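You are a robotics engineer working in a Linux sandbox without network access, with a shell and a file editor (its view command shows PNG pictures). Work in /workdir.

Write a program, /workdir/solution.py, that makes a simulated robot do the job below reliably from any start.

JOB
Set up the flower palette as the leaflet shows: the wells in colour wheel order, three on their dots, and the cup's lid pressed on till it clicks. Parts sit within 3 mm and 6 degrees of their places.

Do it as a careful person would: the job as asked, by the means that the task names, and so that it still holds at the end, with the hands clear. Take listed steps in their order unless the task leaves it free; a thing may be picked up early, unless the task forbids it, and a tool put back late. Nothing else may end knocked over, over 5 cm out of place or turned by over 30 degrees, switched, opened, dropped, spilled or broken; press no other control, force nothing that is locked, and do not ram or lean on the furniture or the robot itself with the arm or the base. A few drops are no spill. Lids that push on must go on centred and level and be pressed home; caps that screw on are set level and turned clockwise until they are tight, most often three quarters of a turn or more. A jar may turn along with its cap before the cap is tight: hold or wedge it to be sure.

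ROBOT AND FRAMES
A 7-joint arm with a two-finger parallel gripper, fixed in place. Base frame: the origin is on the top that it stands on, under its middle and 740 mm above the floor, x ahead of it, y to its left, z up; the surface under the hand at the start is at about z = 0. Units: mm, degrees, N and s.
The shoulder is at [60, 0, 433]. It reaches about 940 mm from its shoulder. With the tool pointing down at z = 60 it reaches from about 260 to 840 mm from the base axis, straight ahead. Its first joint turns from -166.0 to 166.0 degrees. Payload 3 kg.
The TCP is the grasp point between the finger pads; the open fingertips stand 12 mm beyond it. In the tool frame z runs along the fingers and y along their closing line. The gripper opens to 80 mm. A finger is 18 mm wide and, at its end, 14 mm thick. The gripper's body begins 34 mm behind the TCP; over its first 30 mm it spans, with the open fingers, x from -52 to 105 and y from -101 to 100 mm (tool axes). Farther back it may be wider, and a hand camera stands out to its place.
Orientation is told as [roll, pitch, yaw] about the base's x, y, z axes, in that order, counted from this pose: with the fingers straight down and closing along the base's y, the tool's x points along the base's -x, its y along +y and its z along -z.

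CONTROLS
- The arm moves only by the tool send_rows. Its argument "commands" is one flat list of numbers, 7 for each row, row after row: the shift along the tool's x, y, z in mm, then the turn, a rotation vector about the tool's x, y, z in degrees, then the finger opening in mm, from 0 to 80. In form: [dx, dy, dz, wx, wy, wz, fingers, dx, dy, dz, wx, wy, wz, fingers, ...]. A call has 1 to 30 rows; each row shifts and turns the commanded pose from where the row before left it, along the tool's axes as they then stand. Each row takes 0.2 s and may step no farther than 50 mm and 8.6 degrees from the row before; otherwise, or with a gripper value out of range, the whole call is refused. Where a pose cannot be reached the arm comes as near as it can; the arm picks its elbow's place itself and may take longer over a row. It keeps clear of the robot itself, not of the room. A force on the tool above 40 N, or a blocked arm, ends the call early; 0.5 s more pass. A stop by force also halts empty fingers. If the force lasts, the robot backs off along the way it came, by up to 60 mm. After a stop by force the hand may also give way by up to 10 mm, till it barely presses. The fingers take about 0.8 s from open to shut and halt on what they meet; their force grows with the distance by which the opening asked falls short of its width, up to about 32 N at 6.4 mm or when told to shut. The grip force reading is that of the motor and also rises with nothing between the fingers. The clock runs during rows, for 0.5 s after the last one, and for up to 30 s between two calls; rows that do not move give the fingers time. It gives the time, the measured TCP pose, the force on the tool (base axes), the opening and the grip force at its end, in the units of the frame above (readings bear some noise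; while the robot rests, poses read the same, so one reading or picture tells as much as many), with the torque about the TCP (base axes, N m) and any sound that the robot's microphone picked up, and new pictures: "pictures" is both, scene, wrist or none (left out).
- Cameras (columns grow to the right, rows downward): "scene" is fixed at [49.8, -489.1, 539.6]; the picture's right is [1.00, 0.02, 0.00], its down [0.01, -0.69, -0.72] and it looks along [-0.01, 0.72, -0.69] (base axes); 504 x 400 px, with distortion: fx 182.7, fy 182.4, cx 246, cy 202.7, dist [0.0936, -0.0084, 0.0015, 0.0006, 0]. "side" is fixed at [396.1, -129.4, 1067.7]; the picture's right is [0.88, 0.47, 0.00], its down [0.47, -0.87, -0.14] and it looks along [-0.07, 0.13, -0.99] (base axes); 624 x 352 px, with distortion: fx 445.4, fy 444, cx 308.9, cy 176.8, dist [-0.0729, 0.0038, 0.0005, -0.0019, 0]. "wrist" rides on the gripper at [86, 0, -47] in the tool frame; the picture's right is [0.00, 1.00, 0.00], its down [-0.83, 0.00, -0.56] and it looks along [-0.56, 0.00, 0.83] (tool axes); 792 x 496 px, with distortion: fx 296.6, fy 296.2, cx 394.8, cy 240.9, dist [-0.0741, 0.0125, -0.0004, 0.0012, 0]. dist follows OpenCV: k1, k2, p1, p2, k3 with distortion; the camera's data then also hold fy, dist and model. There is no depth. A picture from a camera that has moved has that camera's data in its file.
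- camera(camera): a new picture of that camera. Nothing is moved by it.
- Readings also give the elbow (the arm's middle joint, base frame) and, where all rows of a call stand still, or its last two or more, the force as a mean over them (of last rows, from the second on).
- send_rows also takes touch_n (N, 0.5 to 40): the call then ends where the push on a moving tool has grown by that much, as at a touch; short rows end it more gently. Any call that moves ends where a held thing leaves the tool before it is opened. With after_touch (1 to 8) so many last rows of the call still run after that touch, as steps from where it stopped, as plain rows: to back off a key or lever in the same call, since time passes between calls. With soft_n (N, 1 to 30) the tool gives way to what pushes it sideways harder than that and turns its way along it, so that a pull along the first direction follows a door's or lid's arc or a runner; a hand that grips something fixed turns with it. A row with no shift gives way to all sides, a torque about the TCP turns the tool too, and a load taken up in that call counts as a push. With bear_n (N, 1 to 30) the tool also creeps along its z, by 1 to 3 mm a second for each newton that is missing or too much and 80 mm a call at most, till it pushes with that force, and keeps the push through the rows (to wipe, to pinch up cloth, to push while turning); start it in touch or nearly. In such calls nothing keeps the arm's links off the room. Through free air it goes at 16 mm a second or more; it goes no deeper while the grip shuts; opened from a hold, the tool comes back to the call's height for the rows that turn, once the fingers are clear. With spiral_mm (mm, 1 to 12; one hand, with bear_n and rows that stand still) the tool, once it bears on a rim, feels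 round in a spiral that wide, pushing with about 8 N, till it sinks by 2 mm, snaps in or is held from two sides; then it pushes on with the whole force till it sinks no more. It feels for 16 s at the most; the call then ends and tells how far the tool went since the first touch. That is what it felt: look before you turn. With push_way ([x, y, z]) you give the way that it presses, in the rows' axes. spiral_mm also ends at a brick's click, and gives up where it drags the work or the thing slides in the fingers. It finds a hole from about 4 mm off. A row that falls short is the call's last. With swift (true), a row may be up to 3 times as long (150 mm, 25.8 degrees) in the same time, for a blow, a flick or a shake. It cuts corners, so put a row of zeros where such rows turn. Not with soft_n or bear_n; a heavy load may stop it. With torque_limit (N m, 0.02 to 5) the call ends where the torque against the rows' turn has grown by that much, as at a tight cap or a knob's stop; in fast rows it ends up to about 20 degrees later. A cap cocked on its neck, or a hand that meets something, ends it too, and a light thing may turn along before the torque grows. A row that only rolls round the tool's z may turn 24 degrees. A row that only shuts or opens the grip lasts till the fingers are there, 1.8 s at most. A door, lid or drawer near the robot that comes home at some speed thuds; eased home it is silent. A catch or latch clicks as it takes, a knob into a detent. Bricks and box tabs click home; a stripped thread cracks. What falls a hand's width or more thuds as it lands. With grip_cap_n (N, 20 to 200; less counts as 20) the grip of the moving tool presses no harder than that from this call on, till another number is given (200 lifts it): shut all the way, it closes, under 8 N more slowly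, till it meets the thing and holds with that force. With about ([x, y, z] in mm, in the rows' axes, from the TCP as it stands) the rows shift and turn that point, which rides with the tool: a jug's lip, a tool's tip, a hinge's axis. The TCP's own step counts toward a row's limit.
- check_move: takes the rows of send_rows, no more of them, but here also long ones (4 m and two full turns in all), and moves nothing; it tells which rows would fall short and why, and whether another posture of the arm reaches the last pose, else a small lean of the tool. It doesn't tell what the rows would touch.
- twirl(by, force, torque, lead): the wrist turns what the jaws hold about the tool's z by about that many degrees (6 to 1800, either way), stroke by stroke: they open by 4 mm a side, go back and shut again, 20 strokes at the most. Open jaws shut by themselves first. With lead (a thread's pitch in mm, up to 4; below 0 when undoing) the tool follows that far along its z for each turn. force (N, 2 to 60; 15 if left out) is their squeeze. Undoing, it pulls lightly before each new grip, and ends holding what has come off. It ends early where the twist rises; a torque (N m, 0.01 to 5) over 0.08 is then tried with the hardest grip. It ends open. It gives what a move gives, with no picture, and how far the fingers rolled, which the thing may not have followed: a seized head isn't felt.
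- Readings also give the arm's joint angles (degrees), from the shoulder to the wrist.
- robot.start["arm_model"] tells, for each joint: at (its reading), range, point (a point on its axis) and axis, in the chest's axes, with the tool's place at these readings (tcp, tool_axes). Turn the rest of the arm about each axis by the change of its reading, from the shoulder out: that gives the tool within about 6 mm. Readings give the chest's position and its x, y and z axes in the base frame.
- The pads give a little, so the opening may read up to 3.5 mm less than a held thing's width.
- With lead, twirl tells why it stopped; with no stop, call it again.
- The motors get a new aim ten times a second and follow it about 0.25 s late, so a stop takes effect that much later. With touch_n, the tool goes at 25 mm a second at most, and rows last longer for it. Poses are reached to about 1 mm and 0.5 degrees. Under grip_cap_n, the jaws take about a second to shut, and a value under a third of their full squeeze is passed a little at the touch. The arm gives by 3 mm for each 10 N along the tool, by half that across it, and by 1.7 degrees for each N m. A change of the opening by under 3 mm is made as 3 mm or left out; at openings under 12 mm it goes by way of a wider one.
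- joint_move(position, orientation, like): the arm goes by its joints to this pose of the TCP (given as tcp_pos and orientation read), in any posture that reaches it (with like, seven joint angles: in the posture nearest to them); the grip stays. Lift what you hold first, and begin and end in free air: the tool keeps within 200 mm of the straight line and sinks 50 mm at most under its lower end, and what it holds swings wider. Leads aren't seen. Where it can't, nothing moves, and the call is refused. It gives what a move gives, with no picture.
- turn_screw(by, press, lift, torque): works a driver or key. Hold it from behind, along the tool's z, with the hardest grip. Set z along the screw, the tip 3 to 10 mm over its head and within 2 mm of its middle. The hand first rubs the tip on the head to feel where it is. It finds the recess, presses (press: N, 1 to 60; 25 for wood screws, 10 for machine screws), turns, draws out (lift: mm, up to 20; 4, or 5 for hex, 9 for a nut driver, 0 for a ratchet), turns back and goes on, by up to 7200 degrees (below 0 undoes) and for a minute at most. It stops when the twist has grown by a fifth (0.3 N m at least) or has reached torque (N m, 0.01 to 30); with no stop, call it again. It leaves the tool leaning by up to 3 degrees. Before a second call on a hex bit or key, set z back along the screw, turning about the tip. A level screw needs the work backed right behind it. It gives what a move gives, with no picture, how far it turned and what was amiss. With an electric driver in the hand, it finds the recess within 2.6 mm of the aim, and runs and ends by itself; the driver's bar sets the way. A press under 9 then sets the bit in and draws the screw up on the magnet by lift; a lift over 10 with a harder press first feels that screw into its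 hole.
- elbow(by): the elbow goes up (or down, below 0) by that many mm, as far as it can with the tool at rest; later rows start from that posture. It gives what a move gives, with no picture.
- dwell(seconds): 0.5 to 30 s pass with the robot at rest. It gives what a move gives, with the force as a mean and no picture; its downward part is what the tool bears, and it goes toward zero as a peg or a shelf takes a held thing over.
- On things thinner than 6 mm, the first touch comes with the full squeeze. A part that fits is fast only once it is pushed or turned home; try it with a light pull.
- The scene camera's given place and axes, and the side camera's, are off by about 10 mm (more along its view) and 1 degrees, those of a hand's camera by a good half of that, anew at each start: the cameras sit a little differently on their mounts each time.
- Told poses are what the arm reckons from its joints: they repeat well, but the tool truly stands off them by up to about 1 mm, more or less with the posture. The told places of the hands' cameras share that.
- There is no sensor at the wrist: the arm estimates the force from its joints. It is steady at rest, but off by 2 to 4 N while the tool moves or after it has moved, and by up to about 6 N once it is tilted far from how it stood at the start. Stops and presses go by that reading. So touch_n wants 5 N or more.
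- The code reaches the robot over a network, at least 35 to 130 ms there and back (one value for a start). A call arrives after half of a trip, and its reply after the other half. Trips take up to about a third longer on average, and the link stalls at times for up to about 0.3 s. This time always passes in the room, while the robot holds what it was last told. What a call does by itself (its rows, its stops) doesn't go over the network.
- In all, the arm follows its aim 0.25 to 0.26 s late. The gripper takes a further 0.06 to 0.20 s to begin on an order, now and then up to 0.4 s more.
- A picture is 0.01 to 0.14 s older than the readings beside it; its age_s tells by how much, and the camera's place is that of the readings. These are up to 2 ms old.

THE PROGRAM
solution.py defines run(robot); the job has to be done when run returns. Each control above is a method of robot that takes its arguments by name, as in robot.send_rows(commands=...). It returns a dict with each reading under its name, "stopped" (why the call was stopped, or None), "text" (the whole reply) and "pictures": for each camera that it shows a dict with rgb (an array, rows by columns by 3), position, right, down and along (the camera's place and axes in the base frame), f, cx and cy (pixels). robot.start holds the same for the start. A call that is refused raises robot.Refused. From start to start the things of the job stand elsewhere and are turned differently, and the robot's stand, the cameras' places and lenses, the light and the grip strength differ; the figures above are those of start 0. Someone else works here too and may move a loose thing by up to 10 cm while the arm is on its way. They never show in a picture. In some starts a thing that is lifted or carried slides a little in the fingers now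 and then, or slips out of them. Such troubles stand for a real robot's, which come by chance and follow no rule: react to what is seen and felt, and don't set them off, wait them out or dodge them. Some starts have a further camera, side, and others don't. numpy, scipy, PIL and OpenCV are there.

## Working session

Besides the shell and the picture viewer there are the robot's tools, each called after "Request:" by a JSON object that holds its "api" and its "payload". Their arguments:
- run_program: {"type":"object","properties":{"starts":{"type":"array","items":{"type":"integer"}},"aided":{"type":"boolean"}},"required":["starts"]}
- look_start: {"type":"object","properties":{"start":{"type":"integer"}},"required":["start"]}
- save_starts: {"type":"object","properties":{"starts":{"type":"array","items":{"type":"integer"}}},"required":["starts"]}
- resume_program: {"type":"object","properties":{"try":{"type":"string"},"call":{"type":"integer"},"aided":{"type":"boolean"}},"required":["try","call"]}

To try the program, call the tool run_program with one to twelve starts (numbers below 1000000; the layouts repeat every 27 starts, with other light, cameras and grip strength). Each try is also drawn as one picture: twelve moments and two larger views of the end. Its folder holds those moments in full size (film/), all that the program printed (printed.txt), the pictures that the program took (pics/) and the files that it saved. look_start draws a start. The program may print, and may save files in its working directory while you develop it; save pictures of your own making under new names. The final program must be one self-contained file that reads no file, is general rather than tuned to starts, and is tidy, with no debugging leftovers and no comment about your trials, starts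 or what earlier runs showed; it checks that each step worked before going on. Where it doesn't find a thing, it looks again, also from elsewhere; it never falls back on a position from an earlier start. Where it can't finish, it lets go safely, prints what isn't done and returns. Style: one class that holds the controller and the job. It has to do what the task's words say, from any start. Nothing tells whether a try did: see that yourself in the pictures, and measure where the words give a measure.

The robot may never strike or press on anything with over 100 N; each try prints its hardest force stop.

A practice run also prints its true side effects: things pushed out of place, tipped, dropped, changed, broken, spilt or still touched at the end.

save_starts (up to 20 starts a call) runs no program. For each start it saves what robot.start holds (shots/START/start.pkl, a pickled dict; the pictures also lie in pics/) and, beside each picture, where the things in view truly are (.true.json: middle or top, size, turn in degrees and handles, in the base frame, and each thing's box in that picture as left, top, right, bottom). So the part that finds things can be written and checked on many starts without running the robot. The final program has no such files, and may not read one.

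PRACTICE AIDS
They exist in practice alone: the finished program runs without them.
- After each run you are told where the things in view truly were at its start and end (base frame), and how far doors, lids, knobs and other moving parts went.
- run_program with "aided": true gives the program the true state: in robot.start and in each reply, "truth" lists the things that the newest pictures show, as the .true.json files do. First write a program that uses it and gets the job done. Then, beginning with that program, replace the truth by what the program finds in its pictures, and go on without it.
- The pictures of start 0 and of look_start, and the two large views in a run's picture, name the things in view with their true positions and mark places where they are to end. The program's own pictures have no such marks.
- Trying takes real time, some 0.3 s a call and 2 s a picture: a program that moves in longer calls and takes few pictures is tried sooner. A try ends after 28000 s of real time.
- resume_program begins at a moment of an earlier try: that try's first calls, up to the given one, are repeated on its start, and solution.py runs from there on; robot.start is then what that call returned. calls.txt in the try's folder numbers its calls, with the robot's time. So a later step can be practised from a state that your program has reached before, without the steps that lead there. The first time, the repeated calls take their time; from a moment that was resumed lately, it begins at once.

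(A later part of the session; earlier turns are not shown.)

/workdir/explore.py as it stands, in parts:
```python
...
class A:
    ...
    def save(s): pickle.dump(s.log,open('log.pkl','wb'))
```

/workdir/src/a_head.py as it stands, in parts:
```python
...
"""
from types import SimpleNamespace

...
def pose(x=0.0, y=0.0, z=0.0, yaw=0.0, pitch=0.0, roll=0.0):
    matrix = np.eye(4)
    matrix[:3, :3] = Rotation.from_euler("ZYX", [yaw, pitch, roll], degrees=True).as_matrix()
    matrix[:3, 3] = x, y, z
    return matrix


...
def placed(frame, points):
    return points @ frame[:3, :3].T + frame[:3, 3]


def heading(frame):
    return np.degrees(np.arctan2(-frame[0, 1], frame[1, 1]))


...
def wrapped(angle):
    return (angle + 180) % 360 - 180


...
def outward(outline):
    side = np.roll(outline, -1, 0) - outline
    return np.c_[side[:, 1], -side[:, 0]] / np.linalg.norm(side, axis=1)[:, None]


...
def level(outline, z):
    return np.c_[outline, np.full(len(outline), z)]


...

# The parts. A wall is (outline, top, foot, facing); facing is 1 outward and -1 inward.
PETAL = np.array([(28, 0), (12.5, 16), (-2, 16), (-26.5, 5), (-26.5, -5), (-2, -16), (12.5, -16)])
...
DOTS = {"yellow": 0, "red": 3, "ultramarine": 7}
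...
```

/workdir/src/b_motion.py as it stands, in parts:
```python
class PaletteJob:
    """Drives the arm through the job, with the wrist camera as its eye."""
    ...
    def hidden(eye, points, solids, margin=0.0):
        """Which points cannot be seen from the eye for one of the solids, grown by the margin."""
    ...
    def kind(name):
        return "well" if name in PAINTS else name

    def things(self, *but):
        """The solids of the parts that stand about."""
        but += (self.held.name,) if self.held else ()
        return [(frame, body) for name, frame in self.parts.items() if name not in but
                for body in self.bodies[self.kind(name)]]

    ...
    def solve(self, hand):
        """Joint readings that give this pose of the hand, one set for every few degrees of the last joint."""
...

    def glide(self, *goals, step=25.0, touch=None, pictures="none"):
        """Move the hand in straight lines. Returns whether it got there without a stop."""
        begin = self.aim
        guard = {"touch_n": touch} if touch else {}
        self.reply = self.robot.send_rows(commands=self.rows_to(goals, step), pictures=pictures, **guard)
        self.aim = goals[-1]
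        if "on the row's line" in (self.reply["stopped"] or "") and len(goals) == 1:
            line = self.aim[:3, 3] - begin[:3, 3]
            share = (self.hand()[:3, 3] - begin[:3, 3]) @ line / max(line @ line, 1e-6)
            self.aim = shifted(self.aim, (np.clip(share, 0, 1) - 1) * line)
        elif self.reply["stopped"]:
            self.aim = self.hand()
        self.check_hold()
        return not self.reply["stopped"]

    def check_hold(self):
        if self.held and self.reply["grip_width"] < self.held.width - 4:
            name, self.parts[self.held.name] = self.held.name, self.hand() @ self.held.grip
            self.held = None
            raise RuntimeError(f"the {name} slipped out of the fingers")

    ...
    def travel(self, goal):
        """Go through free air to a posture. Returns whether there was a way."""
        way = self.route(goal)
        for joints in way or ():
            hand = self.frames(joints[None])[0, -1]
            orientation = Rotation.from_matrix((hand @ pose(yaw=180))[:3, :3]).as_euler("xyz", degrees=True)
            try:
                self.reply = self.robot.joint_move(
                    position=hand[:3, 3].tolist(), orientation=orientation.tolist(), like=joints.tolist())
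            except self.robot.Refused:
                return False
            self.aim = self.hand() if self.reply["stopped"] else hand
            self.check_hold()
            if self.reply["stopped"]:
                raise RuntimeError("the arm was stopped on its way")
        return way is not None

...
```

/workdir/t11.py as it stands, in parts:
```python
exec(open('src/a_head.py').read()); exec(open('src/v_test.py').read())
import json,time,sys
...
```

```bash
cd /workdir
python3 - <<'E'
s=open('src/a_head.py').read()
s=s.replace('''# The parts. A wall''','''# The paints in wheel order: hue, least saturation, and brightness against the white rim.
PAINTS = {
    "yellow": (50, 0.5, 1.0), "amber": (36, 0.5, 1.0), "orange": (16, 0.5, 1.0), "red": (0, 0.45, 0.85),
    "rose": (334, 0.35, 0.95), "plum": (323, 0.35, 0.5), "violet": (265, 0.3, 0.7),
    "ultramarine": (236, 0.35, 0.55), "sky blue": (208, 0.42, 1.0), "teal": (178, 0.45, 0.6),
    "green": (125, 0.36, 0.45), "lime": (78, 0.45, 0.85)}

# The parts. A wall''')
open('src/a_head.py','w').write(s)
E
cat > src/c_vision.py <<'E'

    # Pictures.

    def view(self, picture):
        told = pose(*picture["position"])
        told[:3, :3] = Rotation.from_matrix(np.array([picture[axis] for axis in ("right", "down", "along")]).T).as_matrix()
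        rgb = np.asarray(picture["rgb"], np.float32)
        lens = np.array([[picture["f"], 0, picture["cx"]], [0, picture["fy"], picture["cy"]], [0, 0, 1.0]])
        return SimpleNamespace(told=told, lens=lens, dist=np.array(picture["dist"], float),
                               rgb=cv2.GaussianBlur(rgb, (0, 0), 1), log=np.log(cv2.GaussianBlur(rgb, (0, 0), 0.7) + 12))

    def look(self):
        self.glide(self.aim, pictures="wrist")
        return self.view(self.reply["pictures"]["wrist"])

    def eye(self, view):
        return view.told @ pose(*self.mount)

    def project(self, view, points):
        local = placed(np.linalg.inv(self.eye(view)), points)
        x, y = np.moveaxis(local[..., :2] / np.maximum(local[..., 2:], 1), -1, 0)
        r2 = np.minimum(x * x + y * y, 4)
        k1, k2, p1, p2, k3 = view.dist
        radial = 1 + r2 * (k1 + r2 * (k2 + r2 * k3))
        bent = np.stack([x * radial + 2 * p1 * x * y + p2 * (r2 + 2 * x * x),
                         y * radial + 2 * p2 * x * y + p1 * (r2 + 2 * y * y)], -1)
        return bent * np.diag(view.lens)[:2] + view.lens[:2, 2]

    def onto_plane(self, view, pixels, z):
        flat = cv2.undistortPointsIter(np.array(pixels, float).reshape(-1, 1, 2), view.lens, view.dist, None, None,
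                                       (cv2.TERM_CRITERIA_COUNT, 20, 0))[:, 0]
        eye = self.eye(view)
        rays = level(flat, 1) @ eye[:3, :3].T
        return eye[:3, 3] + rays * (z - eye[2, 3]) / np.minimum(rays[:, 2:], -1e-3)

    @staticmethod
    def sample(image, pixels):
        places = pixels.reshape(len(pixels), -1, 2).astype(np.float32)
        values = cv2.remap(image, places, None, cv2.INTER_LINEAR, borderMode=cv2.BORDER_REPLICATE)
        return values.reshape(pixels.shape[:-1] + image.shape[2:])

    @staticmethod
    def inside(view, pixels, border=4):
        return ((pixels > border) & (pixels < np.array(view.rgb.shape[1::-1]) - 1 - border)).all(-1)

    def hsv(self, rgb):
        balanced = np.array(rgb / self.white, np.float32)
        return cv2.cvtColor(balanced.reshape(1, -1, 3), cv2.COLOR_RGB2HSV).reshape(balanced.shape)

    def covers(self, *but):
        """The solids that may hide something from the camera, the fingers and their load among them."""
        hand = self.hand()
        solids = self.things("palette", *but) + self.stand[:1] + self.furniture[:1]
        for yaw in (0, 180):
            finger = hand @ pose(yaw=yaw) @ pose(y=self.reply["grip_width"] / 2)
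            solids += [(finger, solid) for solid in self.finger_solids]
        if self.held and self.held.name not in but:
            solids += [(hand @ self.held.grip, body) for body in self.bodies[self.kind(self.held.name)]]
        return solids

    # Fitting a part's edges to a picture.

    @staticmethod
    def edge_model(walls):
        """Short edges as (end, end, normal, normal); an edge shows where just one normal faces the eye."""
        edges, up, none = [], np.array([0, 0, 1.0]), np.zeros(3)
        for outline, top, foot, facing in walls:
            normals = level(outward(outline) * facing, 0)
            for i, (a, b) in enumerate(zip(outline, np.roll(outline, -1, 0))):
                lines = [(np.r_[a, top], np.r_[b, top], up, none)]
                if foot is not None:
                    lines.append((np.r_[a, foot], np.r_[b, foot], normals[i], none))
                    if facing > 0 and top - foot > 12:
                        lines.append((np.r_[a, foot], np.r_[a, top], normals[i], normals[i - 1]))
                for begin, end, *faces in lines:
                    cuts = np.linspace(begin, end, int(np.linalg.norm(end - begin) / 14) + 2)
                    edges += [(*ends, *faces) for ends in zip(cuts, cuts[1:])]
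        return np.array(edges)

    def profiles(self, view, kind, frame, reach, covers):
        """For each edge in sight, the contrast across it in half pixels, and how it moves with the pose."""
        eye, edges = self.eye(view)[:3, 3], self.edges[kind]
        to_eye = placed(np.linalg.inv(frame), eye) - edges[:, 0]
        edges = edges[((to_eye * edges[:, 2]).sum(1) > 0) != ((to_eye * edges[:, 3]).sum(1) > 0)]
        local = np.linspace(edges[:, 0], edges[:, 1], 9, axis=1)[:, 1:-1]
        points = placed(frame, local)
        pixels = self.project(view, points)
        probes = points[:, ::3].reshape(-1, 3)
        own = [(frame, body) for body in self.bodies[kind][1:]]
        covered = self.hidden(eye, probes, covers, 1.5) | self.hidden(eye, probes, own, -1)
        along = pixels[:, -1] - pixels[:, 0]
        length = np.linalg.norm(along, axis=1)
        seen = ~covered.reshape(-1, 3).any(1) & self.inside(view, pixels).all(1) & (length > 2)
        if seen.sum() < 8:
            return None
        across = (along[:, ::-1] * (1, -1))[seen] / length[seen, None]
        middles, pixels = local[seen, 3], pixels[seen]
        moved = np.array([self.project(view, placed(frame @ pose(*step), middles)) for step in 0.1 * np.eye(6)])
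        rates = ((moved - pixels[:, 3]) * across).sum(2).T / 0.1
        span = int(min(1.3 * np.linalg.norm(rates * reach, axis=1).max(), 60)) + 4
        offsets = np.arange(-2 * span - 1, 2 * span + 2) / 2
        strips = self.sample(view.log, pixels[:, :, None] + offsets[:, None] * across[:, None, None]).mean(1)
        return np.linalg.norm(strips[:, 2:] - strips[:, :-2], axis=2), rates

    def fit(self, view, kind, guess, spread, covers):
        """The pose near the guess that suits the picture's edges best, and how well it does, from 0 to 1.

        The spread is the guess's uncertainty along and about its axes, in the order that pose takes them.
        """
        spread = np.maximum(spread, 0.01)
        reach = 2 * spread
        found = self.profiles(view, kind, guess, reach, covers)
        if found is None:
            return guess, 0.0
        contrast, rates = found
        strength = contrast / (contrast + 0.06)
        strength -= cv2.blur(strength, (15, 1))
        middle, best = strength.shape[1] // 2, np.zeros((1, 6))
        random = np.random.default_rng(0)
        for scale, blur, keep in ((1, 2.5, 40), (0.2, 1.2, 10), (0.07, 0.6, 1)):
            steps = np.repeat(best, 4000 // len(best), 0) + random.uniform(-scale, scale, (4000, 6)) * reach
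            steps = np.r_[best, steps.clip(-reach, reach)]
            index = (np.rint(2 * steps @ rates.T).astype(int) + middle).clip(0, 2 * middle)
            score = cv2.GaussianBlur(strength, (13, 1), blur)[np.arange(len(rates)), index].sum(1)
            best = steps[np.argsort(0.05 * ((steps / spread) ** 2).sum(1) - score)[:keep]]
        step = best[0]
        for window in (4, 3, 3):
            found = self.profiles(view, kind, guess @ pose(*step), 0, covers)
            if found is None:
                return guess, 0.0
            contrast, rates = found
            rows, middle = np.arange(len(rates)), contrast.shape[1] // 2
            near = np.arange(middle - window, middle + window + 1)
            peaks = (contrast[:, near] >= contrast[:, near - 1]) & (contrast[:, near] > contrast[:, near + 1])
            index = near[(peaks * contrast[:, near] * np.exp(-((near - middle) / window) ** 2)).argmax(1)]
            left, top, right = (contrast[rows, index + k] for k in (-1, 0, 1))
            offset = (index - middle + ((right - left) / np.maximum(4 * top - 2 * left - 2 * right, 1e-6)).clip(-1, 1)) / 2
            weight = peaks.any(1) * top / (top + 0.04) / (1 + offset ** 2)
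            normal = rates.T * weight / 0.4 ** 2
            step = step + np.linalg.solve(normal @ rates + np.diag(spread ** -2), normal @ offset - step / spread ** 2)
        return guess @ pose(*step), weight.mean()

    # Finding things.

    def blobs(self, view, name, z):
        """Patches of a paint, as they would lie at this height: (centre, area, direction of length)."""
        hue, saturation, _ = PAINTS[name]
        hsv = self.hsv(view.rgb)
        mask = (np.abs(wrapped(hsv[..., 0] - hue)) < 13) & (hsv[..., 1] > saturation) & (hsv[..., 2] > 12)
        mask = cv2.morphologyEx(mask.astype(np.uint8), cv2.MORPH_OPEN, np.ones((3, 3), np.uint8))
        found = []
        for contour in cv2.findContours(mask, cv2.RETR_EXTERNAL, cv2.CHAIN_APPROX_NONE)[0]:
            if len(contour) < 16 or not self.inside(view, contour, 1).all():
                continue
            outline = self.onto_plane(view, contour, z)[:, :2]
            m = cv2.moments((outline - outline[0]).astype(np.float32))
            if m["m00"] > 60:
                centre = np.r_[outline[0] + np.array([m["m10"], m["m01"]]) / m["m00"], z]
                found.append((centre, m["m00"], np.degrees(np.arctan2(2 * m["mu11"], m["mu20"] - m["mu02"])) / 2))
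        return found

    def dots(self, view):
        """The palette's pose by its three dots, and the dots' pixels, or None."""
        model = DOT_PLACES[:, :2] @ (1, 1j)
        options = [[centre for centre, area, _ in self.blobs(view, name, DOT_PLACES[0, 2]) if 110 < area < 400]
                   for name in DOTS]
        best = None
        for centres in map(np.array, itertools.product(*options)):
            seen = centres[:, :2] @ (1, 1j)
            turn = np.angle(((seen - seen.mean()) * (model - model.mean()).conj()).sum())
            origins = seen - model * np.exp(1j * turn)
            if origins.std() < (best[0] if best else 7):
                frame = pose(origins.mean().real, origins.mean().imag, 0, np.degrees(turn))
                best = origins.std(), frame, self.project(view, centres)
        return best and best[1:]

    def calibrate(self, sightings):
        """Find how the camera sits on its mount, and the palette with it, from several views of the dots."""
        def misses(values):
            self.mount = values[:6]
            dots = placed(pose(*values[6:]), DOT_PLACES)
            pixels = [(self.project(view, dots) - seen).ravel() / 0.4 for view, seen in sightings]
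            return np.r_[np.concatenate(pixels), values[:6] / (5, 5, 5, 0.7, 0.7, 0.7), values[8] / 0.3]

        palette = self.parts["palette"]
        result = least_squares(misses, np.r_[self.mount, palette[:3, 3], heading(palette)], loss="soft_l1")
        self.mount, self.parts["palette"] = result.x[:6], pose(*result.x[6:])
        return result
E
sed -i 's/^from types import/import itertools\nfrom types import/; s/^DOTS = .*/DOTS = {"yellow": 0, "red": 3, "ultramarine": 7}\nDOT_PLACES = np.array([placed(SEATS[k], np.array([3.5, 0, 0.2])) for k in DOTS.values()])/' src/a_head.py
cat > dev.py <<'E'
import json,glob,pickle,time,sys
exec(''.join(open(f).read() for f in sorted(glob.glob('src/[a-d]_[hmvj]*.py'))))
def load(p):
    d=json.load(open(p+'.json')); d['rgb']=cv2.imread(p+'.png')[...,::-1].copy(); return d
def job(n=8):
    class R: start=pickle.load(open(f'shots/{n}/start.pkl','rb'))
    return PaletteJob(R)
def at(j,p,width=80):
    """view of a saved picture; sets the job's hand pose from the camera's"""
    v=j.view(load(p)); c=np.eye(4); c[:3,:3]=np.array([[0,1,0],[-.8290,0,-.5592],[-.5592,0,.8290]]).T; c[:3,3]=86,0,-47
    h=v.told@np.linalg.inv(c)@np.diag([1,-1,-1,1.])
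    j.reply=dict(j.reply,tcp_pos=h[:3,3],orientation=Rotation.from_matrix((h@pose(yaw=180))[:3,:3]).as_euler('xyz',degrees=True),grip_width=width); return v
def draw(j,view,kind,T,size=(600,480),covers=None):
    e=j.edges[kind]; eye=j.eye(view)[:3,3]; te=placed(np.linalg.inv(T),eye)-e[:,0]; e=e[((te*e[:,2]).sum(1)>0)!=((te*e[:,3]).sum(1)>0)]
    P=placed(T,np.linspace(e[:,0],e[:,1],5,axis=1)[:,[1,3]])
    if covers: P=P[~j.hidden(eye,P.mean(1),covers,1.5)]
    px=j.project(view,P); lo=np.clip(px.reshape(-1,2).min(0)-15,0,(700,400)).astype(int); hi=np.maximum((px.reshape(-1,2).max(0)+15).astype(int),lo+30)
    im=np.exp(view.log[lo[1]:hi[1],lo[0]:hi[0]])-12; Z=min(size[0]/im.shape[1],size[1]/im.shape[0]); im=cv2.resize(np.clip(im*230/np.percentile(im,99),0,255).astype(np.uint8),None,fx=Z,fy=Z,interpolation=cv2.INTER_CUBIC)
    for p in px: cv2.line(im,*[tuple((((q-lo+.5)*Z-.5)*16).astype(int)) for q in p],(255,0,255),1,cv2.LINE_AA,4)
    out=np.zeros((size[1],size[0],3),np.uint8); out[:im.shape[0],:im.shape[1]]=im[:size[1],:size[0]]; return out
def sheet(ims,cols,name='m1'):
    ims=ims+[ims[0]*0]*(-len(ims)%cols); cv2.imwrite(f'pics/{name}.png',np.vstack([np.hstack(ims[i:i+cols]) for i in range(0,len(ims),cols)])[...,::-1])
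E
cat > t12.py <<'E'
exec(open('dev.py').read())
j=job(); F=[f[:-4] for f in sorted(glob.glob('runs/011_start8/pics/*_wrist.png'))][1:]; print(len(F))
S=[]
for f in F[:10]:
    v=at(j,f); d=j.dots(v); print(f[-9:],d and (d[0][:2,3].round(1),round(heading(d[0]),1)))
    if d: j.parts['palette']=d[0]; S.append((v,d[1]))
r=j.calibrate(S); print(r.x.round(2),(r.fun[:-7]*.4).reshape(-1,6).round(2)); print(np.load('corr8.npy').round(2)); np.save('m8.npy',r.x)
for k in (4,5,6): print(k,j.calibrate(S[:k]).x.round(2))
E
python3 t12.py
```

```text
29
002_wrist (array([294.7,  32.3]), np.float64(-2.7))
004_wrist (array([294.3,  32.4]), np.float64(-2.7))
011_wrist (array([294.3,  32.4]), np.float64(-2.7))
014_wrist (array([300.8,  29.9]), np.float64(-2.7))
023_wrist (array([302.7,  22.4]), np.float64(-2.7))
031_wrist (array([289.1,  27.4]), np.float64(-2.7))
034_wrist (array([289.8,  21.9]), np.float64(-2.6))
037_wrist (array([295.3,  32.1]), np.float64(-2.7))
039_wrist (array([302.1,  28.7]), np.float64(-2.7))
042_wrist None
[-6.7100e+00 -9.0000e-02 -2.2800e+00 -1.4000e-01 -6.0000e-02 -3.6000e-01
  2.9598e+02  2.5080e+01 -3.0000e-02 -2.5500e+00] [[ 0.19 -0.07 -0.16 -0.17  0.08 -0.28]
 [ 0.03  0.34 -0.23  0.24 -0.16  0.38]
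 [ 0.03  0.27 -0.2   0.01  0.04 -0.06]
 [ 0.41  0.12  0.4   0.28  0.55  0.15]
 [-0.22 -0.59 -0.2  -0.25 -0.29 -0.36]
 [ 0.07  0.31  0.15  0.1  -0.16  0.28]
 [-0.01 -0.37  0.4  -0.57 -0.01 -0.09]
 [ 0.3  -0.77  0.26 -0.64 -0.02  0.12]
 [-0.17  0.2  -0.22  0.32 -0.44  0.21]]
[-6.5  -1.04 -0.72 -0.53 -0.18  0.45]
4 [-5.6900e+00 -1.9000e-01 -2.6500e+00  3.0000e-02 -2.3000e-01 -3.4000e-01
  2.9568e+02  2.5420e+01  6.0000e-02 -2.7700e+00]
5 [-6.2700e+00 -5.8000e-01 -2.6700e+00  4.0000e-02 -2.1000e-01 -4.5000e-01
  2.9577e+02  2.4940e+01  7.0000e-02 -2.7800e+00]
6 [-6.1600e+00 -6.5000e-01 -2.6300e+00  7.0000e-02 -2.2000e-01 -4.8000e-01
  2.9585e+02  2.4930e+01  8.0000e-02 -2.8000e+00]
```

```bash
cd /workdir; ls; wc -l src/*; cat src/a_head.py
```

```text
col.py
corr8.npy
dev.py
e1.py
explore.py
geo.py
kin.py
lay.py
m8.npy
mk.sh
mont.py
pics
runs
shots
solution.py
src
start0
t1.py
t10.py
t11.py
t12.py
t2.py
t3.py
t4.py
t5.py
t6.py
t7.py
t8.py
t9.py
  124 src/a_head.py
  277 src/b_motion.py
   16 src/c_tmp.py
  188 src/c_vision.py
  121 src/v_test.py
  726 total
"""Set up the flower palette: the dish, the twelve wells, the cup and its lid.

Lengths are in mm and angles in degrees. A pose is a 4 x 4 matrix in the base frame. A part's
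origin is the middle of its foot; a well's x runs to its tip, the palette's to the yellow seat.
"""
import itertools
from types import SimpleNamespace

import cv2
import numpy as np
from scipy.optimize import least_squares
from scipy.spatial import ConvexHull
from scipy.spatial.transform import Rotation


def pose(x=0.0, y=0.0, z=0.0, yaw=0.0, pitch=0.0, roll=0.0):
    matrix = np.eye(4)
    matrix[:3, :3] = Rotation.from_euler("ZYX", [yaw, pitch, roll], degrees=True).as_matrix()
    matrix[:3, 3] = x, y, z
    return matrix


def shifted(frame, shift):
    matrix = frame.copy()
    matrix[:len(shift), 3] += shift
    return matrix


def placed(frame, points):
    return points @ frame[:3, :3].T + frame[:3, 3]


def heading(frame):
    return np.degrees(np.arctan2(-frame[0, 1], frame[1, 1]))


def turn_between(a, b):
    return np.degrees(Rotation.from_matrix(a[:3, :3].T @ b[:3, :3]).as_rotvec())


def wrapped(angle):
    return (angle + 180) % 360 - 180


def circle(radius, sides=24):
    angle = np.arange(sides) * 2 * np.pi / sides
    return radius * np.c_[np.cos(angle), np.sin(angle)]


def outward(outline):
    side = np.roll(outline, -1, 0) - outline
    return np.c_[side[:, 1], -side[:, 0]] / np.linalg.norm(side, axis=1)[:, None]


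def grown(outline, by):
    after = outward(outline)
    before = np.roll(after, 1, 0)
    return outline + by * (after + before) / (1 + (after * before).sum(1))[:, None]


def level(outline, z):
    return np.c_[outline, np.full(len(outline), z)]


def prism(outline, foot, top):
    return np.r_[level(outline, foot), level(outline, top)]


def box(xs, ys, zs):
    return np.array([(x, y, z) for x in xs for y in ys for z in zs], float)


# The paints in wheel order: hue, least saturation, and brightness against the white rim.
PAINTS = {
    "yellow": (50, 0.5, 1.0), "amber": (36, 0.5, 1.0), "orange": (16, 0.5, 1.0), "red": (0, 0.45, 0.85),
    "rose": (334, 0.35, 0.95), "plum": (323, 0.35, 0.5), "violet": (265, 0.3, 0.7),
    "ultramarine": (236, 0.35, 0.55), "sky blue": (208, 0.42, 1.0), "teal": (178, 0.45, 0.6),
    "green": (125, 0.36, 0.45), "lime": (78, 0.45, 0.85)}

# The parts. A wall is (outline, top, foot, facing); facing is 1 outward and -1 inward.
PETAL = np.array([(28, 0), (12.5, 16), (-2, 16), (-26.5, 5), (-26.5, -5), (-2, -16), (12.5, -16)])
SEATS = [pose(yaw=-30 * k) @ pose(94, 0, 14) for k in range(12)]
DOTS = {"yellow": 0, "red": 3, "ultramarine": 7}
DOT_PLACES = np.array([placed(SEATS[k], np.array([3.5, 0, 0.2])) for k in DOTS.values()])
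WALLS = {
    "well": [(PETAL, 20, 0, 1), (grown(PETAL, -1.8), 20, 18, -1)],
    "dish": [(circle(52), 11, 0, 1), (circle(49.5), 11, None, -1),
             (circle(26, 16), 26, 3, 1), (circle(23, 16), 26, None, -1)],
    "cup": [(circle(21.5), 46, 0, 1), (circle(18.7), 46, None, -1)],
    "lid": [(circle(23.3), 10, 7, 1), (circle(9, 12), 25, None, 1)],
    "palette": [(circle(131, 96), 14, None, 1), (circle(55.5), 19, 14, 1), (circle(53), 19, 14, -1)]
    + [(placed(seat, level(grown(PETAL, by), 0))[:, :2], 19, 14, facing)
       for seat in SEATS for by, facing in ((1.5, -1), (3.5, 1))],
}
BODIES = {
    "well": [prism(PETAL, 0, 20)],
    "dish": [prism(circle(52, 16), 0, 11), prism(circle(26, 16), 0, 26)],
    "cup": [prism(circle(21.5, 16), 0, 46)],
    "lid": [prism(circle(23.3, 16), 0, 10), prism(circle(9, 8), 0, 25)],
    "palette": [prism(circle(131, 24), 0, 19)],
}

# The arm. The hand frame is the tool frame turned over: z runs up the fingers, x to the camera.
LINKS = [(0, 333, 0), (0, 0, -90), (0, 316, 90), (82.5, 0, 90), (-82.5, 384, -90), (0, 0, 90), (88, 0, 90)]
JOINT_SIGN = np.array([1, 1, 1, -1, 1, -1, 1])
JOINT_ZERO = np.array([0, 0, 0, 0, 0, 180, 45])
ARM_FOOT = pose(60, 0, 100)
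SHOULDER = np.array([60, 0, 433.0])
FLANGE = pose(z=207, yaw=135, roll=180)
CAMERA = np.array([86, 0, 47.0])
PLATE = box((-193, 147), (-130, 216), (70, 100))
POLE = prism(circle(35, 8) + (-160, 185), 100, 1500)
HAND = [box((-20, 20), (-102, 102), (36, 116)), box((-52, -20), (-16, 16), (49, 87))] + [
    np.array([(x, y, z) for x, z in side for y in (-15, 15)], float)
    for side in ([(79, 68), (100, 55), (94, 90), (114, 75)], [(20, 96), (20, 110), (84, 76), (94, 90)])]
FINGER = [box((-9, 9), (0, 14), (-12, 20)), box((-10, 10), (0, 31), (20, 36))]
# Balls that cover the arm: link (0 is the base), x, y, z in the link's frame, radius.
BALLS = np.array([
    (0, 0, 0, 50, 78), (0, -60, 0, 50, 80), (0, 0, 0, 100, 65), (0, -100, 0, 50, 70),
    (1, 0, -80, 0, 60), (1, 0, -30, 0, 60), (1, 0, -20, -60, 60), (1, 0, 0, -120, 60), (1, 0, 0, -170, 60),
    (2, 0, 0, 30, 60), (2, 0, 0, 80, 60), (2, 0, -60, 20, 60), (2, 0, -120, 0, 60), (2, 0, -170, 0, 60),
    (3, 0, 0, -100, 60), (3, 80, 60, 0, 55), (4, 0, 0, 60, 55), (4, -80, 80, 0, 60),
    (5, 0, 0, -220, 60), (5, 0, 50, -180, 50), (5, 0, 85, -120, 35), (5, 0, 92, -70, 35), (5, 0, 65, 0, 62),
    (6, 0, 0, 0, 50), (6, 80, -10, 0, 50), (6, 80, 35, 0, 52), (7, 0, 0, 70, 50), (7, 45, 45, 85, 32)])
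```

```bash
cd /workdir; cat src/b_motion.py
```

```text
class PaletteJob:
    """Drives the arm through the job, with the wrist camera as its eye."""

    def __init__(self, robot):
        self.robot = robot
        self.reply = robot.start
        self.range = np.array(robot.start["arm_model"]["range"], float)
        self.aim = self.hand()
        self.opening = 80.0
        self.mount = np.zeros(6)
        self.white = np.ones(3, np.float32)
        self.edges = {kind: self.edge_model(walls) for kind, walls in WALLS.items()}
        self.bodies = {kind: [self.solid(body) for body in bodies] for kind, bodies in BODIES.items()}
        self.hand_solids = [self.solid(block) for block in HAND]
        self.finger_solids = [self.solid(block) for block in FINGER]
        self.hand_skin = np.concatenate([self.skin(block) for block in HAND])
        self.finger_skin = np.concatenate([self.skin(block) for block in FINGER])
        self.stand = [(np.eye(4), self.solid(block)) for block in (PLATE, POLE)]
        self.furniture = []
        self.parts = {}
        self.home = set()
        self.spots = []
        self.held = None

    # Geometry: a solid is a convex body, given by the directions and distances of its bounding planes.

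    @staticmethod
    def solid(corners):
        ways = np.delete(box((-1, 0, 1), (-1, 0, 1), (-1, 0, 1)), 13, 0)
        ways = np.r_[ConvexHull(corners).equations[:, :3], ways]
        ways = np.unique(np.round(ways / np.linalg.norm(ways, axis=1)[:, None], 4), axis=0)
        return ways, (corners @ ways.T).max(0)

    @staticmethod
    def skin(corners):
        """Points about 10 mm apart along the edges of a block of eight corners."""
        pairs = [(corners[i], corners[i | bit]) for i in range(8) for bit in (1, 2, 4) if not i & bit]
        return np.concatenate([np.linspace(a, b, int(np.linalg.norm(b - a) / 10) + 2) for a, b in pairs])

    @staticmethod
    def gaps(points, solids):
        """How far each point is from the nearest of the (frame, solid) pairs."""
        nearest = np.full(points.shape[:-1], np.inf)
        for frame, (ways, limits) in solids:
            beyond = (points - frame[:3, 3]) @ (frame[:3, :3] @ ways.T) - limits
            nearest = np.minimum(nearest, beyond.max(-1))
        return nearest

    @staticmethod
    def hidden(eye, points, solids, margin=0.0):
        """Which points cannot be seen from the eye for one of the solids, grown by the margin."""
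        blocked = np.zeros(len(points), bool)
        for frame, (ways, limits) in solids:
            ways = frame[:3, :3] @ ways.T
            rate = (eye - points) @ ways + 1e-9
            share = (limits + margin - (points - frame[:3, 3]) @ ways) / rate
            enters = np.where(rate < 0, share, 0).max(1).clip(0, None)
            blocked |= enters < np.where(rate > 0, share, 1).min(1).clip(None, 1)
        return blocked

    @staticmethod
    def kind(name):
        return "well" if name in PAINTS else name

    def things(self, *but):
        """The solids of the parts that stand about."""
        but += (self.held.name,) if self.held else ()
        return [(frame, body) for name, frame in self.parts.items() if name not in but
                for body in self.bodies[self.kind(name)]]

    # Kinematics and clearances.

    @staticmethod
    def link(index, angles):
        a, d, alpha = LINKS[index]
        turn = np.tile(pose(z=d), (len(angles), 1, 1))
        turn[:, 0, 0] = turn[:, 1, 1] = np.cos(angles)
        turn[:, 1, 0] = np.sin(angles)
        turn[:, 0, 1] = -np.sin(angles)
        return pose(a, roll=alpha) @ turn

    def frames(self, joints):
        """The frames of the base, the seven links and the hand, for each row of joint readings."""
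        angles = np.radians(joints * JOINT_SIGN + JOINT_ZERO)
        frames = [np.tile(ARM_FOOT, (len(joints), 1, 1))]
        for index in range(7):
            frames.append(frames[-1] @ self.link(index, angles[:, index]))
        return np.stack(frames + [frames[-1] @ FLANGE], 1)

    def solve(self, hand):
        """Joint readings that give this pose of the hand, one set for every few degrees of the last joint."""
        t7 = np.radians(np.arange(*self.range[6], 3.0) + JOINT_ZERO[6])
        sixth = hand @ np.linalg.inv(FLANGE) @ np.linalg.inv(self.link(6, t7))
        v = np.einsum("nji,nj->ni", sixth[:, :3, :3], SHOULDER - sixth[:, :3, 3])
        offset, upper, fore = LINKS[3][0], LINKS[2][1], LINKS[4][1]
        a, b = np.hypot(upper, offset), np.hypot(fore, offset)
        solutions = []
        with np.errstate(invalid="ignore"):
            t4 = np.arccos((a * a + b * b - (v * v).sum(1)) / (2 * a * b))
            t4 += np.arctan2(upper, offset) + np.arctan2(fore, offset) - 2 * np.pi
            elbow = self.link(3, t4)
            u = np.array([-offset, 0, -upper]) @ elbow[:, :3, :3] - (-offset, fore, 0)
            bend = np.arcsin(u[:, 1] / np.hypot(v[:, 0], v[:, 1]))
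            for t6 in np.array([bend, np.pi - bend]) - np.arctan2(v[:, 1], v[:, 0]):
                wrist = self.link(5, t6)
                w = np.einsum("nij,nj->ni", wrist[:, :3, :3], v) * np.sign(u[:, :1])
                t5 = np.arctan2(-w[:, 1], w[:, 0])
                third = sixth[:, :3, :3] @ (elbow @ self.link(4, t5) @ wrist)[:, :3, :3].transpose(0, 2, 1)
                for side in (1, -1):
                    t1 = np.arctan2(side * third[:, 1, 2], side * third[:, 0, 2])
                    t2 = side * np.arccos(third[:, 2, 2].clip(-1, 1))
                    t3 = np.arctan2(side * third[:, 2, 1], -side * third[:, 2, 0])
                    solutions.append(np.c_[t1, t2, t3, t4, t5, t6, t7])
        joints = (np.degrees(np.concatenate(solutions)) - JOINT_ZERO) * JOINT_SIGN
        joints[:, 5] = wrapped(joints[:, 5] - 90) + 90
        return joints[((joints > self.range[:, 0] + 3) & (joints < self.range[:, 1] - 3)).all(1)]

    def arm_room(self, frames):
        """The links' spare clearance to the robot itself and to the furniture, for each posture."""
        link, radius = BALLS[:, 0], BALLS[:, 4]
        balls = np.einsum("nbij,bj->nbi", frames[:, link, :3], np.c_[BALLS[:, 1:4], np.ones(len(BALLS))])
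        trunk, wrist, moving = link <= 2, link >= 5, link >= 3
        apart = np.linalg.norm(balls[:, trunk, None] - balls[:, None, wrist], axis=-1)
        apart -= radius[trunk, None] + radius[wrist]
        hand = frames[:, -1]
        in_hand = (balls[:, link <= 5] - hand[:, None, :3, 3]) @ hand[:, :3, :3]
        to_hand = self.gaps(in_hand, [(np.eye(4), solid) for solid in self.hand_solids]) - radius[link <= 5]
        to_room = self.gaps(balls[:, moving], self.stand + self.furniture) - radius[moving]
        to_table = balls[:, moving, 2] - radius[moving] - 55
        return np.c_[apart.min(1), to_hand, to_room - 5, to_table].min(1) - 14

    def hand_room(self, hands, opening, load=None, things=(), margin=1.0):
        """The spare clearance of the hand and its load, for each pose; the margin is kept from the things."""
        hands = np.asarray(hands)
        finger = self.finger_skin + (0, opening / 2, 0)
        skin = np.r_[self.hand_skin, finger, finger * (1, -1, 1)]
        bare = len(skin)
        if load is not None:
            skin = np.r_[skin, placed(load.grip, np.concatenate(BODIES[self.kind(load.name)]))]
        points = skin @ hands[:, :3, :3].transpose(0, 2, 1) + hands[:, None, :3, 3]
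        room = np.minimum(self.gaps(points, self.stand[:1]) - 7, self.gaps(points, self.furniture) - 9)
        room[:, :bare] = np.minimum(room[:, :bare], points[:, :bare, 2] - 4)
        corners = (PLATE - hands[:, None, :3, 3]) @ hands[:, :3, :3]
        poked = self.gaps(corners, [(np.eye(4), solid) for solid in self.hand_solids]) - 7
        if margin <= 1:
            points[:, bare:, 2] = np.inf
        for thing in things:
            near = (points[..., 2] < 95) & (np.abs(points[..., :2] - thing[0][:2, 3]).max(-1) < thing[1][1].max() + 15)
            room[near] = np.minimum(room[near], self.gaps(points[near], [thing]) - margin)
        return np.c_[room, poked].min(1)

    def postures(self, hand):
        """The clear postures for a pose of the hand, and how awkward each is."""
        joints = self.solve(hand)
        if not len(joints):
            return joints, np.zeros(0)
        room = self.arm_room(self.frames(joints))
        play = np.minimum(joints - self.range[:, 0], self.range[:, 1] - joints)
        cost = (np.abs(joints[:, [2, 4]]) @ (0.8, 0.4) + 3 * (25 - room).clip(0, None)
                + 4 * (10 - play).clip(0, None).sum(1))
        return joints[room > 0], cost[room > 0]

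    # Motion.

    def hand(self):
        roll, pitch, yaw = self.reply["orientation"]
        return pose(*self.reply["tcp_pos"], yaw, pitch, roll) @ pose(yaw=180)

    def joints(self):
        return np.array(self.reply["joint angles"], float)

    def rows_to(self, goals, step):
        rows, here = [], self.aim
        for goal in goals:
            shift, turn = goal[:3, 3] - here[:3, 3], turn_between(here, goal)
            count = int(max(np.linalg.norm(shift) / step, np.linalg.norm(turn) / 7)) + 1
            axes = here[:3, :3]
            for _ in range(count):
                rows += [*(shift @ axes / count * (1, -1, -1)), *(turn / count * (1, -1, -1)), self.opening]
                axes = axes @ Rotation.from_rotvec(turn / count, degrees=True).as_matrix()
            here = goal
        return [float(number) for number in rows]

    def reachable(self, *goals):
        return "fall short" not in self.robot.check_move(commands=self.rows_to(goals, 25))["text"]

    def glide(self, *goals, step=25.0, touch=None, pictures="none"):
        """Move the hand in straight lines. Returns whether it got there without a stop."""
        begin = self.aim
        guard = {"touch_n": touch} if touch else {}
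        self.reply = self.robot.send_rows(commands=self.rows_to(goals, step), pictures=pictures, **guard)
        self.aim = goals[-1]
        if "on the row's line" in (self.reply["stopped"] or "") and len(goals) == 1:
            line = self.aim[:3, 3] - begin[:3, 3]
            share = (self.hand()[:3, 3] - begin[:3, 3]) @ line / max(line @ line, 1e-6)
            self.aim = shifted(self.aim, (np.clip(share, 0, 1) - 1) * line)
        elif self.reply["stopped"]:
            self.aim = self.hand()
        self.check_hold()
        return not self.reply["stopped"]

    def check_hold(self):
        if self.held and self.reply["grip_width"] < self.held.width - 4:
            name, self.parts[self.held.name] = self.held.name, self.hand() @ self.held.grip
            self.held = None
            raise RuntimeError(f"the {name} slipped out of the fingers")

    def fingers(self, opening, pictures="none"):
        self.opening = float(opening)
        self.glide(self.aim, pictures=pictures)

    def path_is_clear(self, way):
        """Whether straight joint moves through these postures keep their distance from everything."""
        joints = np.concatenate([np.linspace(a, b, int(np.abs(b - a).max() / 2.5) + 3) for a, b in zip(way, way[1:])])
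        frames = self.frames(joints)
        room = self.arm_room(frames)
        if room.min() < min(0, room[0] - 1):
            return False
        room = self.hand_room(frames[:, -1], self.reply["grip_width"], self.held, self.things(), 8)
        return room.min() >= min(0, room[0] - 0.5, room[-1] - 0.5) and frames[:, -1, 2, 3].min() > min(
            55, frames[0, -1, 2, 3] - 2, frames[-1, -1, 2, 3] - 2)

    def route(self, goal):
        """Postures that lead to the goal round the base, low and without tipping what is held."""
        start = self.joints()
        if not self.held and self.path_is_clear([start, goal]):
            return [goal]
        hands = self.frames(np.linspace(start, goal, 25))[:, -1]
        yaws = np.unwrap([heading(hand) for hand in hands], period=360)[[0, -1]]
        x, y, z = (hands[[0, -1], :3, 3] - SHOULDER * (1, 1, 0)).T
        ends = np.c_[np.hypot(x, y), np.arctan2(y, x), z, yaws, -np.degrees(np.arcsin(hands[[0, -1], 2, 0]))]
        count = int(np.abs(goal - start).max() / 40) + 1
        detours = [(lift, push, whole) for lift in (0, 20, 45, 90, 160) for push in (0, 40, -40, 90, -90, 150)
                   for whole in (False, True)]
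        for lift, push, whole in sorted(detours, key=lambda d: d[0] + 0.3 * abs(d[1]) + 10 * d[2]):
            shares = np.linspace(0, 1, count + 1 + bool(lift or push or whole))
            way = [start]
            for share in shares if whole else shares[1:-1]:
                radius, bearing, height, yaw, pitch = ends[0] + share * (ends[1] - ends[0])
                place = SHOULDER[:2] + (radius + push) * np.array([np.cos(bearing), np.sin(bearing)])
                joints, cost = self.postures(pose(*place, height + lift, yaw, pitch))
                if not len(joints):
                    break
                way.append(joints[(np.abs(joints - start - share * (goal - start)).sum(1) + 0.3 * cost).argmin()])
            else:
                if self.path_is_clear(way + [goal]):
                    return way[1:] + [goal]
        return None

    def travel(self, goal):
        """Go through free air to a posture. Returns whether there was a way."""
        way = self.route(goal)
        for joints in way or ():
            hand = self.frames(joints[None])[0, -1]
            orientation = Rotation.from_matrix((hand @ pose(yaw=180))[:3, :3]).as_euler("xyz", degrees=True)
            try:
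                self.reply = self.robot.joint_move(
                    position=hand[:3, 3].tolist(), orientation=orientation.tolist(), like=joints.tolist())
            except self.robot.Refused:
                return False
            self.aim = self.hand() if self.reply["stopped"] else hand
            self.check_hold()
            if self.reply["stopped"]:
                raise RuntimeError("the arm was stopped on its way")
        return way is not None

    def go_to(self, hands):
        """Travel to the handiest of these poses of the hand. Returns whether one was reached."""
        options = []
        for hand in hands:
            if self.hand_room([hand], self.opening, self.held, self.things(), 15)[0] > 5:
                joints, cost = self.postures(hand)
                cost = cost + 0.25 * np.abs(joints - self.joints()).sum(1)
                options += [(cost.min(), joints[cost.argmin()])] if len(joints) else []
        return any(self.travel(joints) for _, joints in sorted(options, key=lambda option: option[0])[:4])
```

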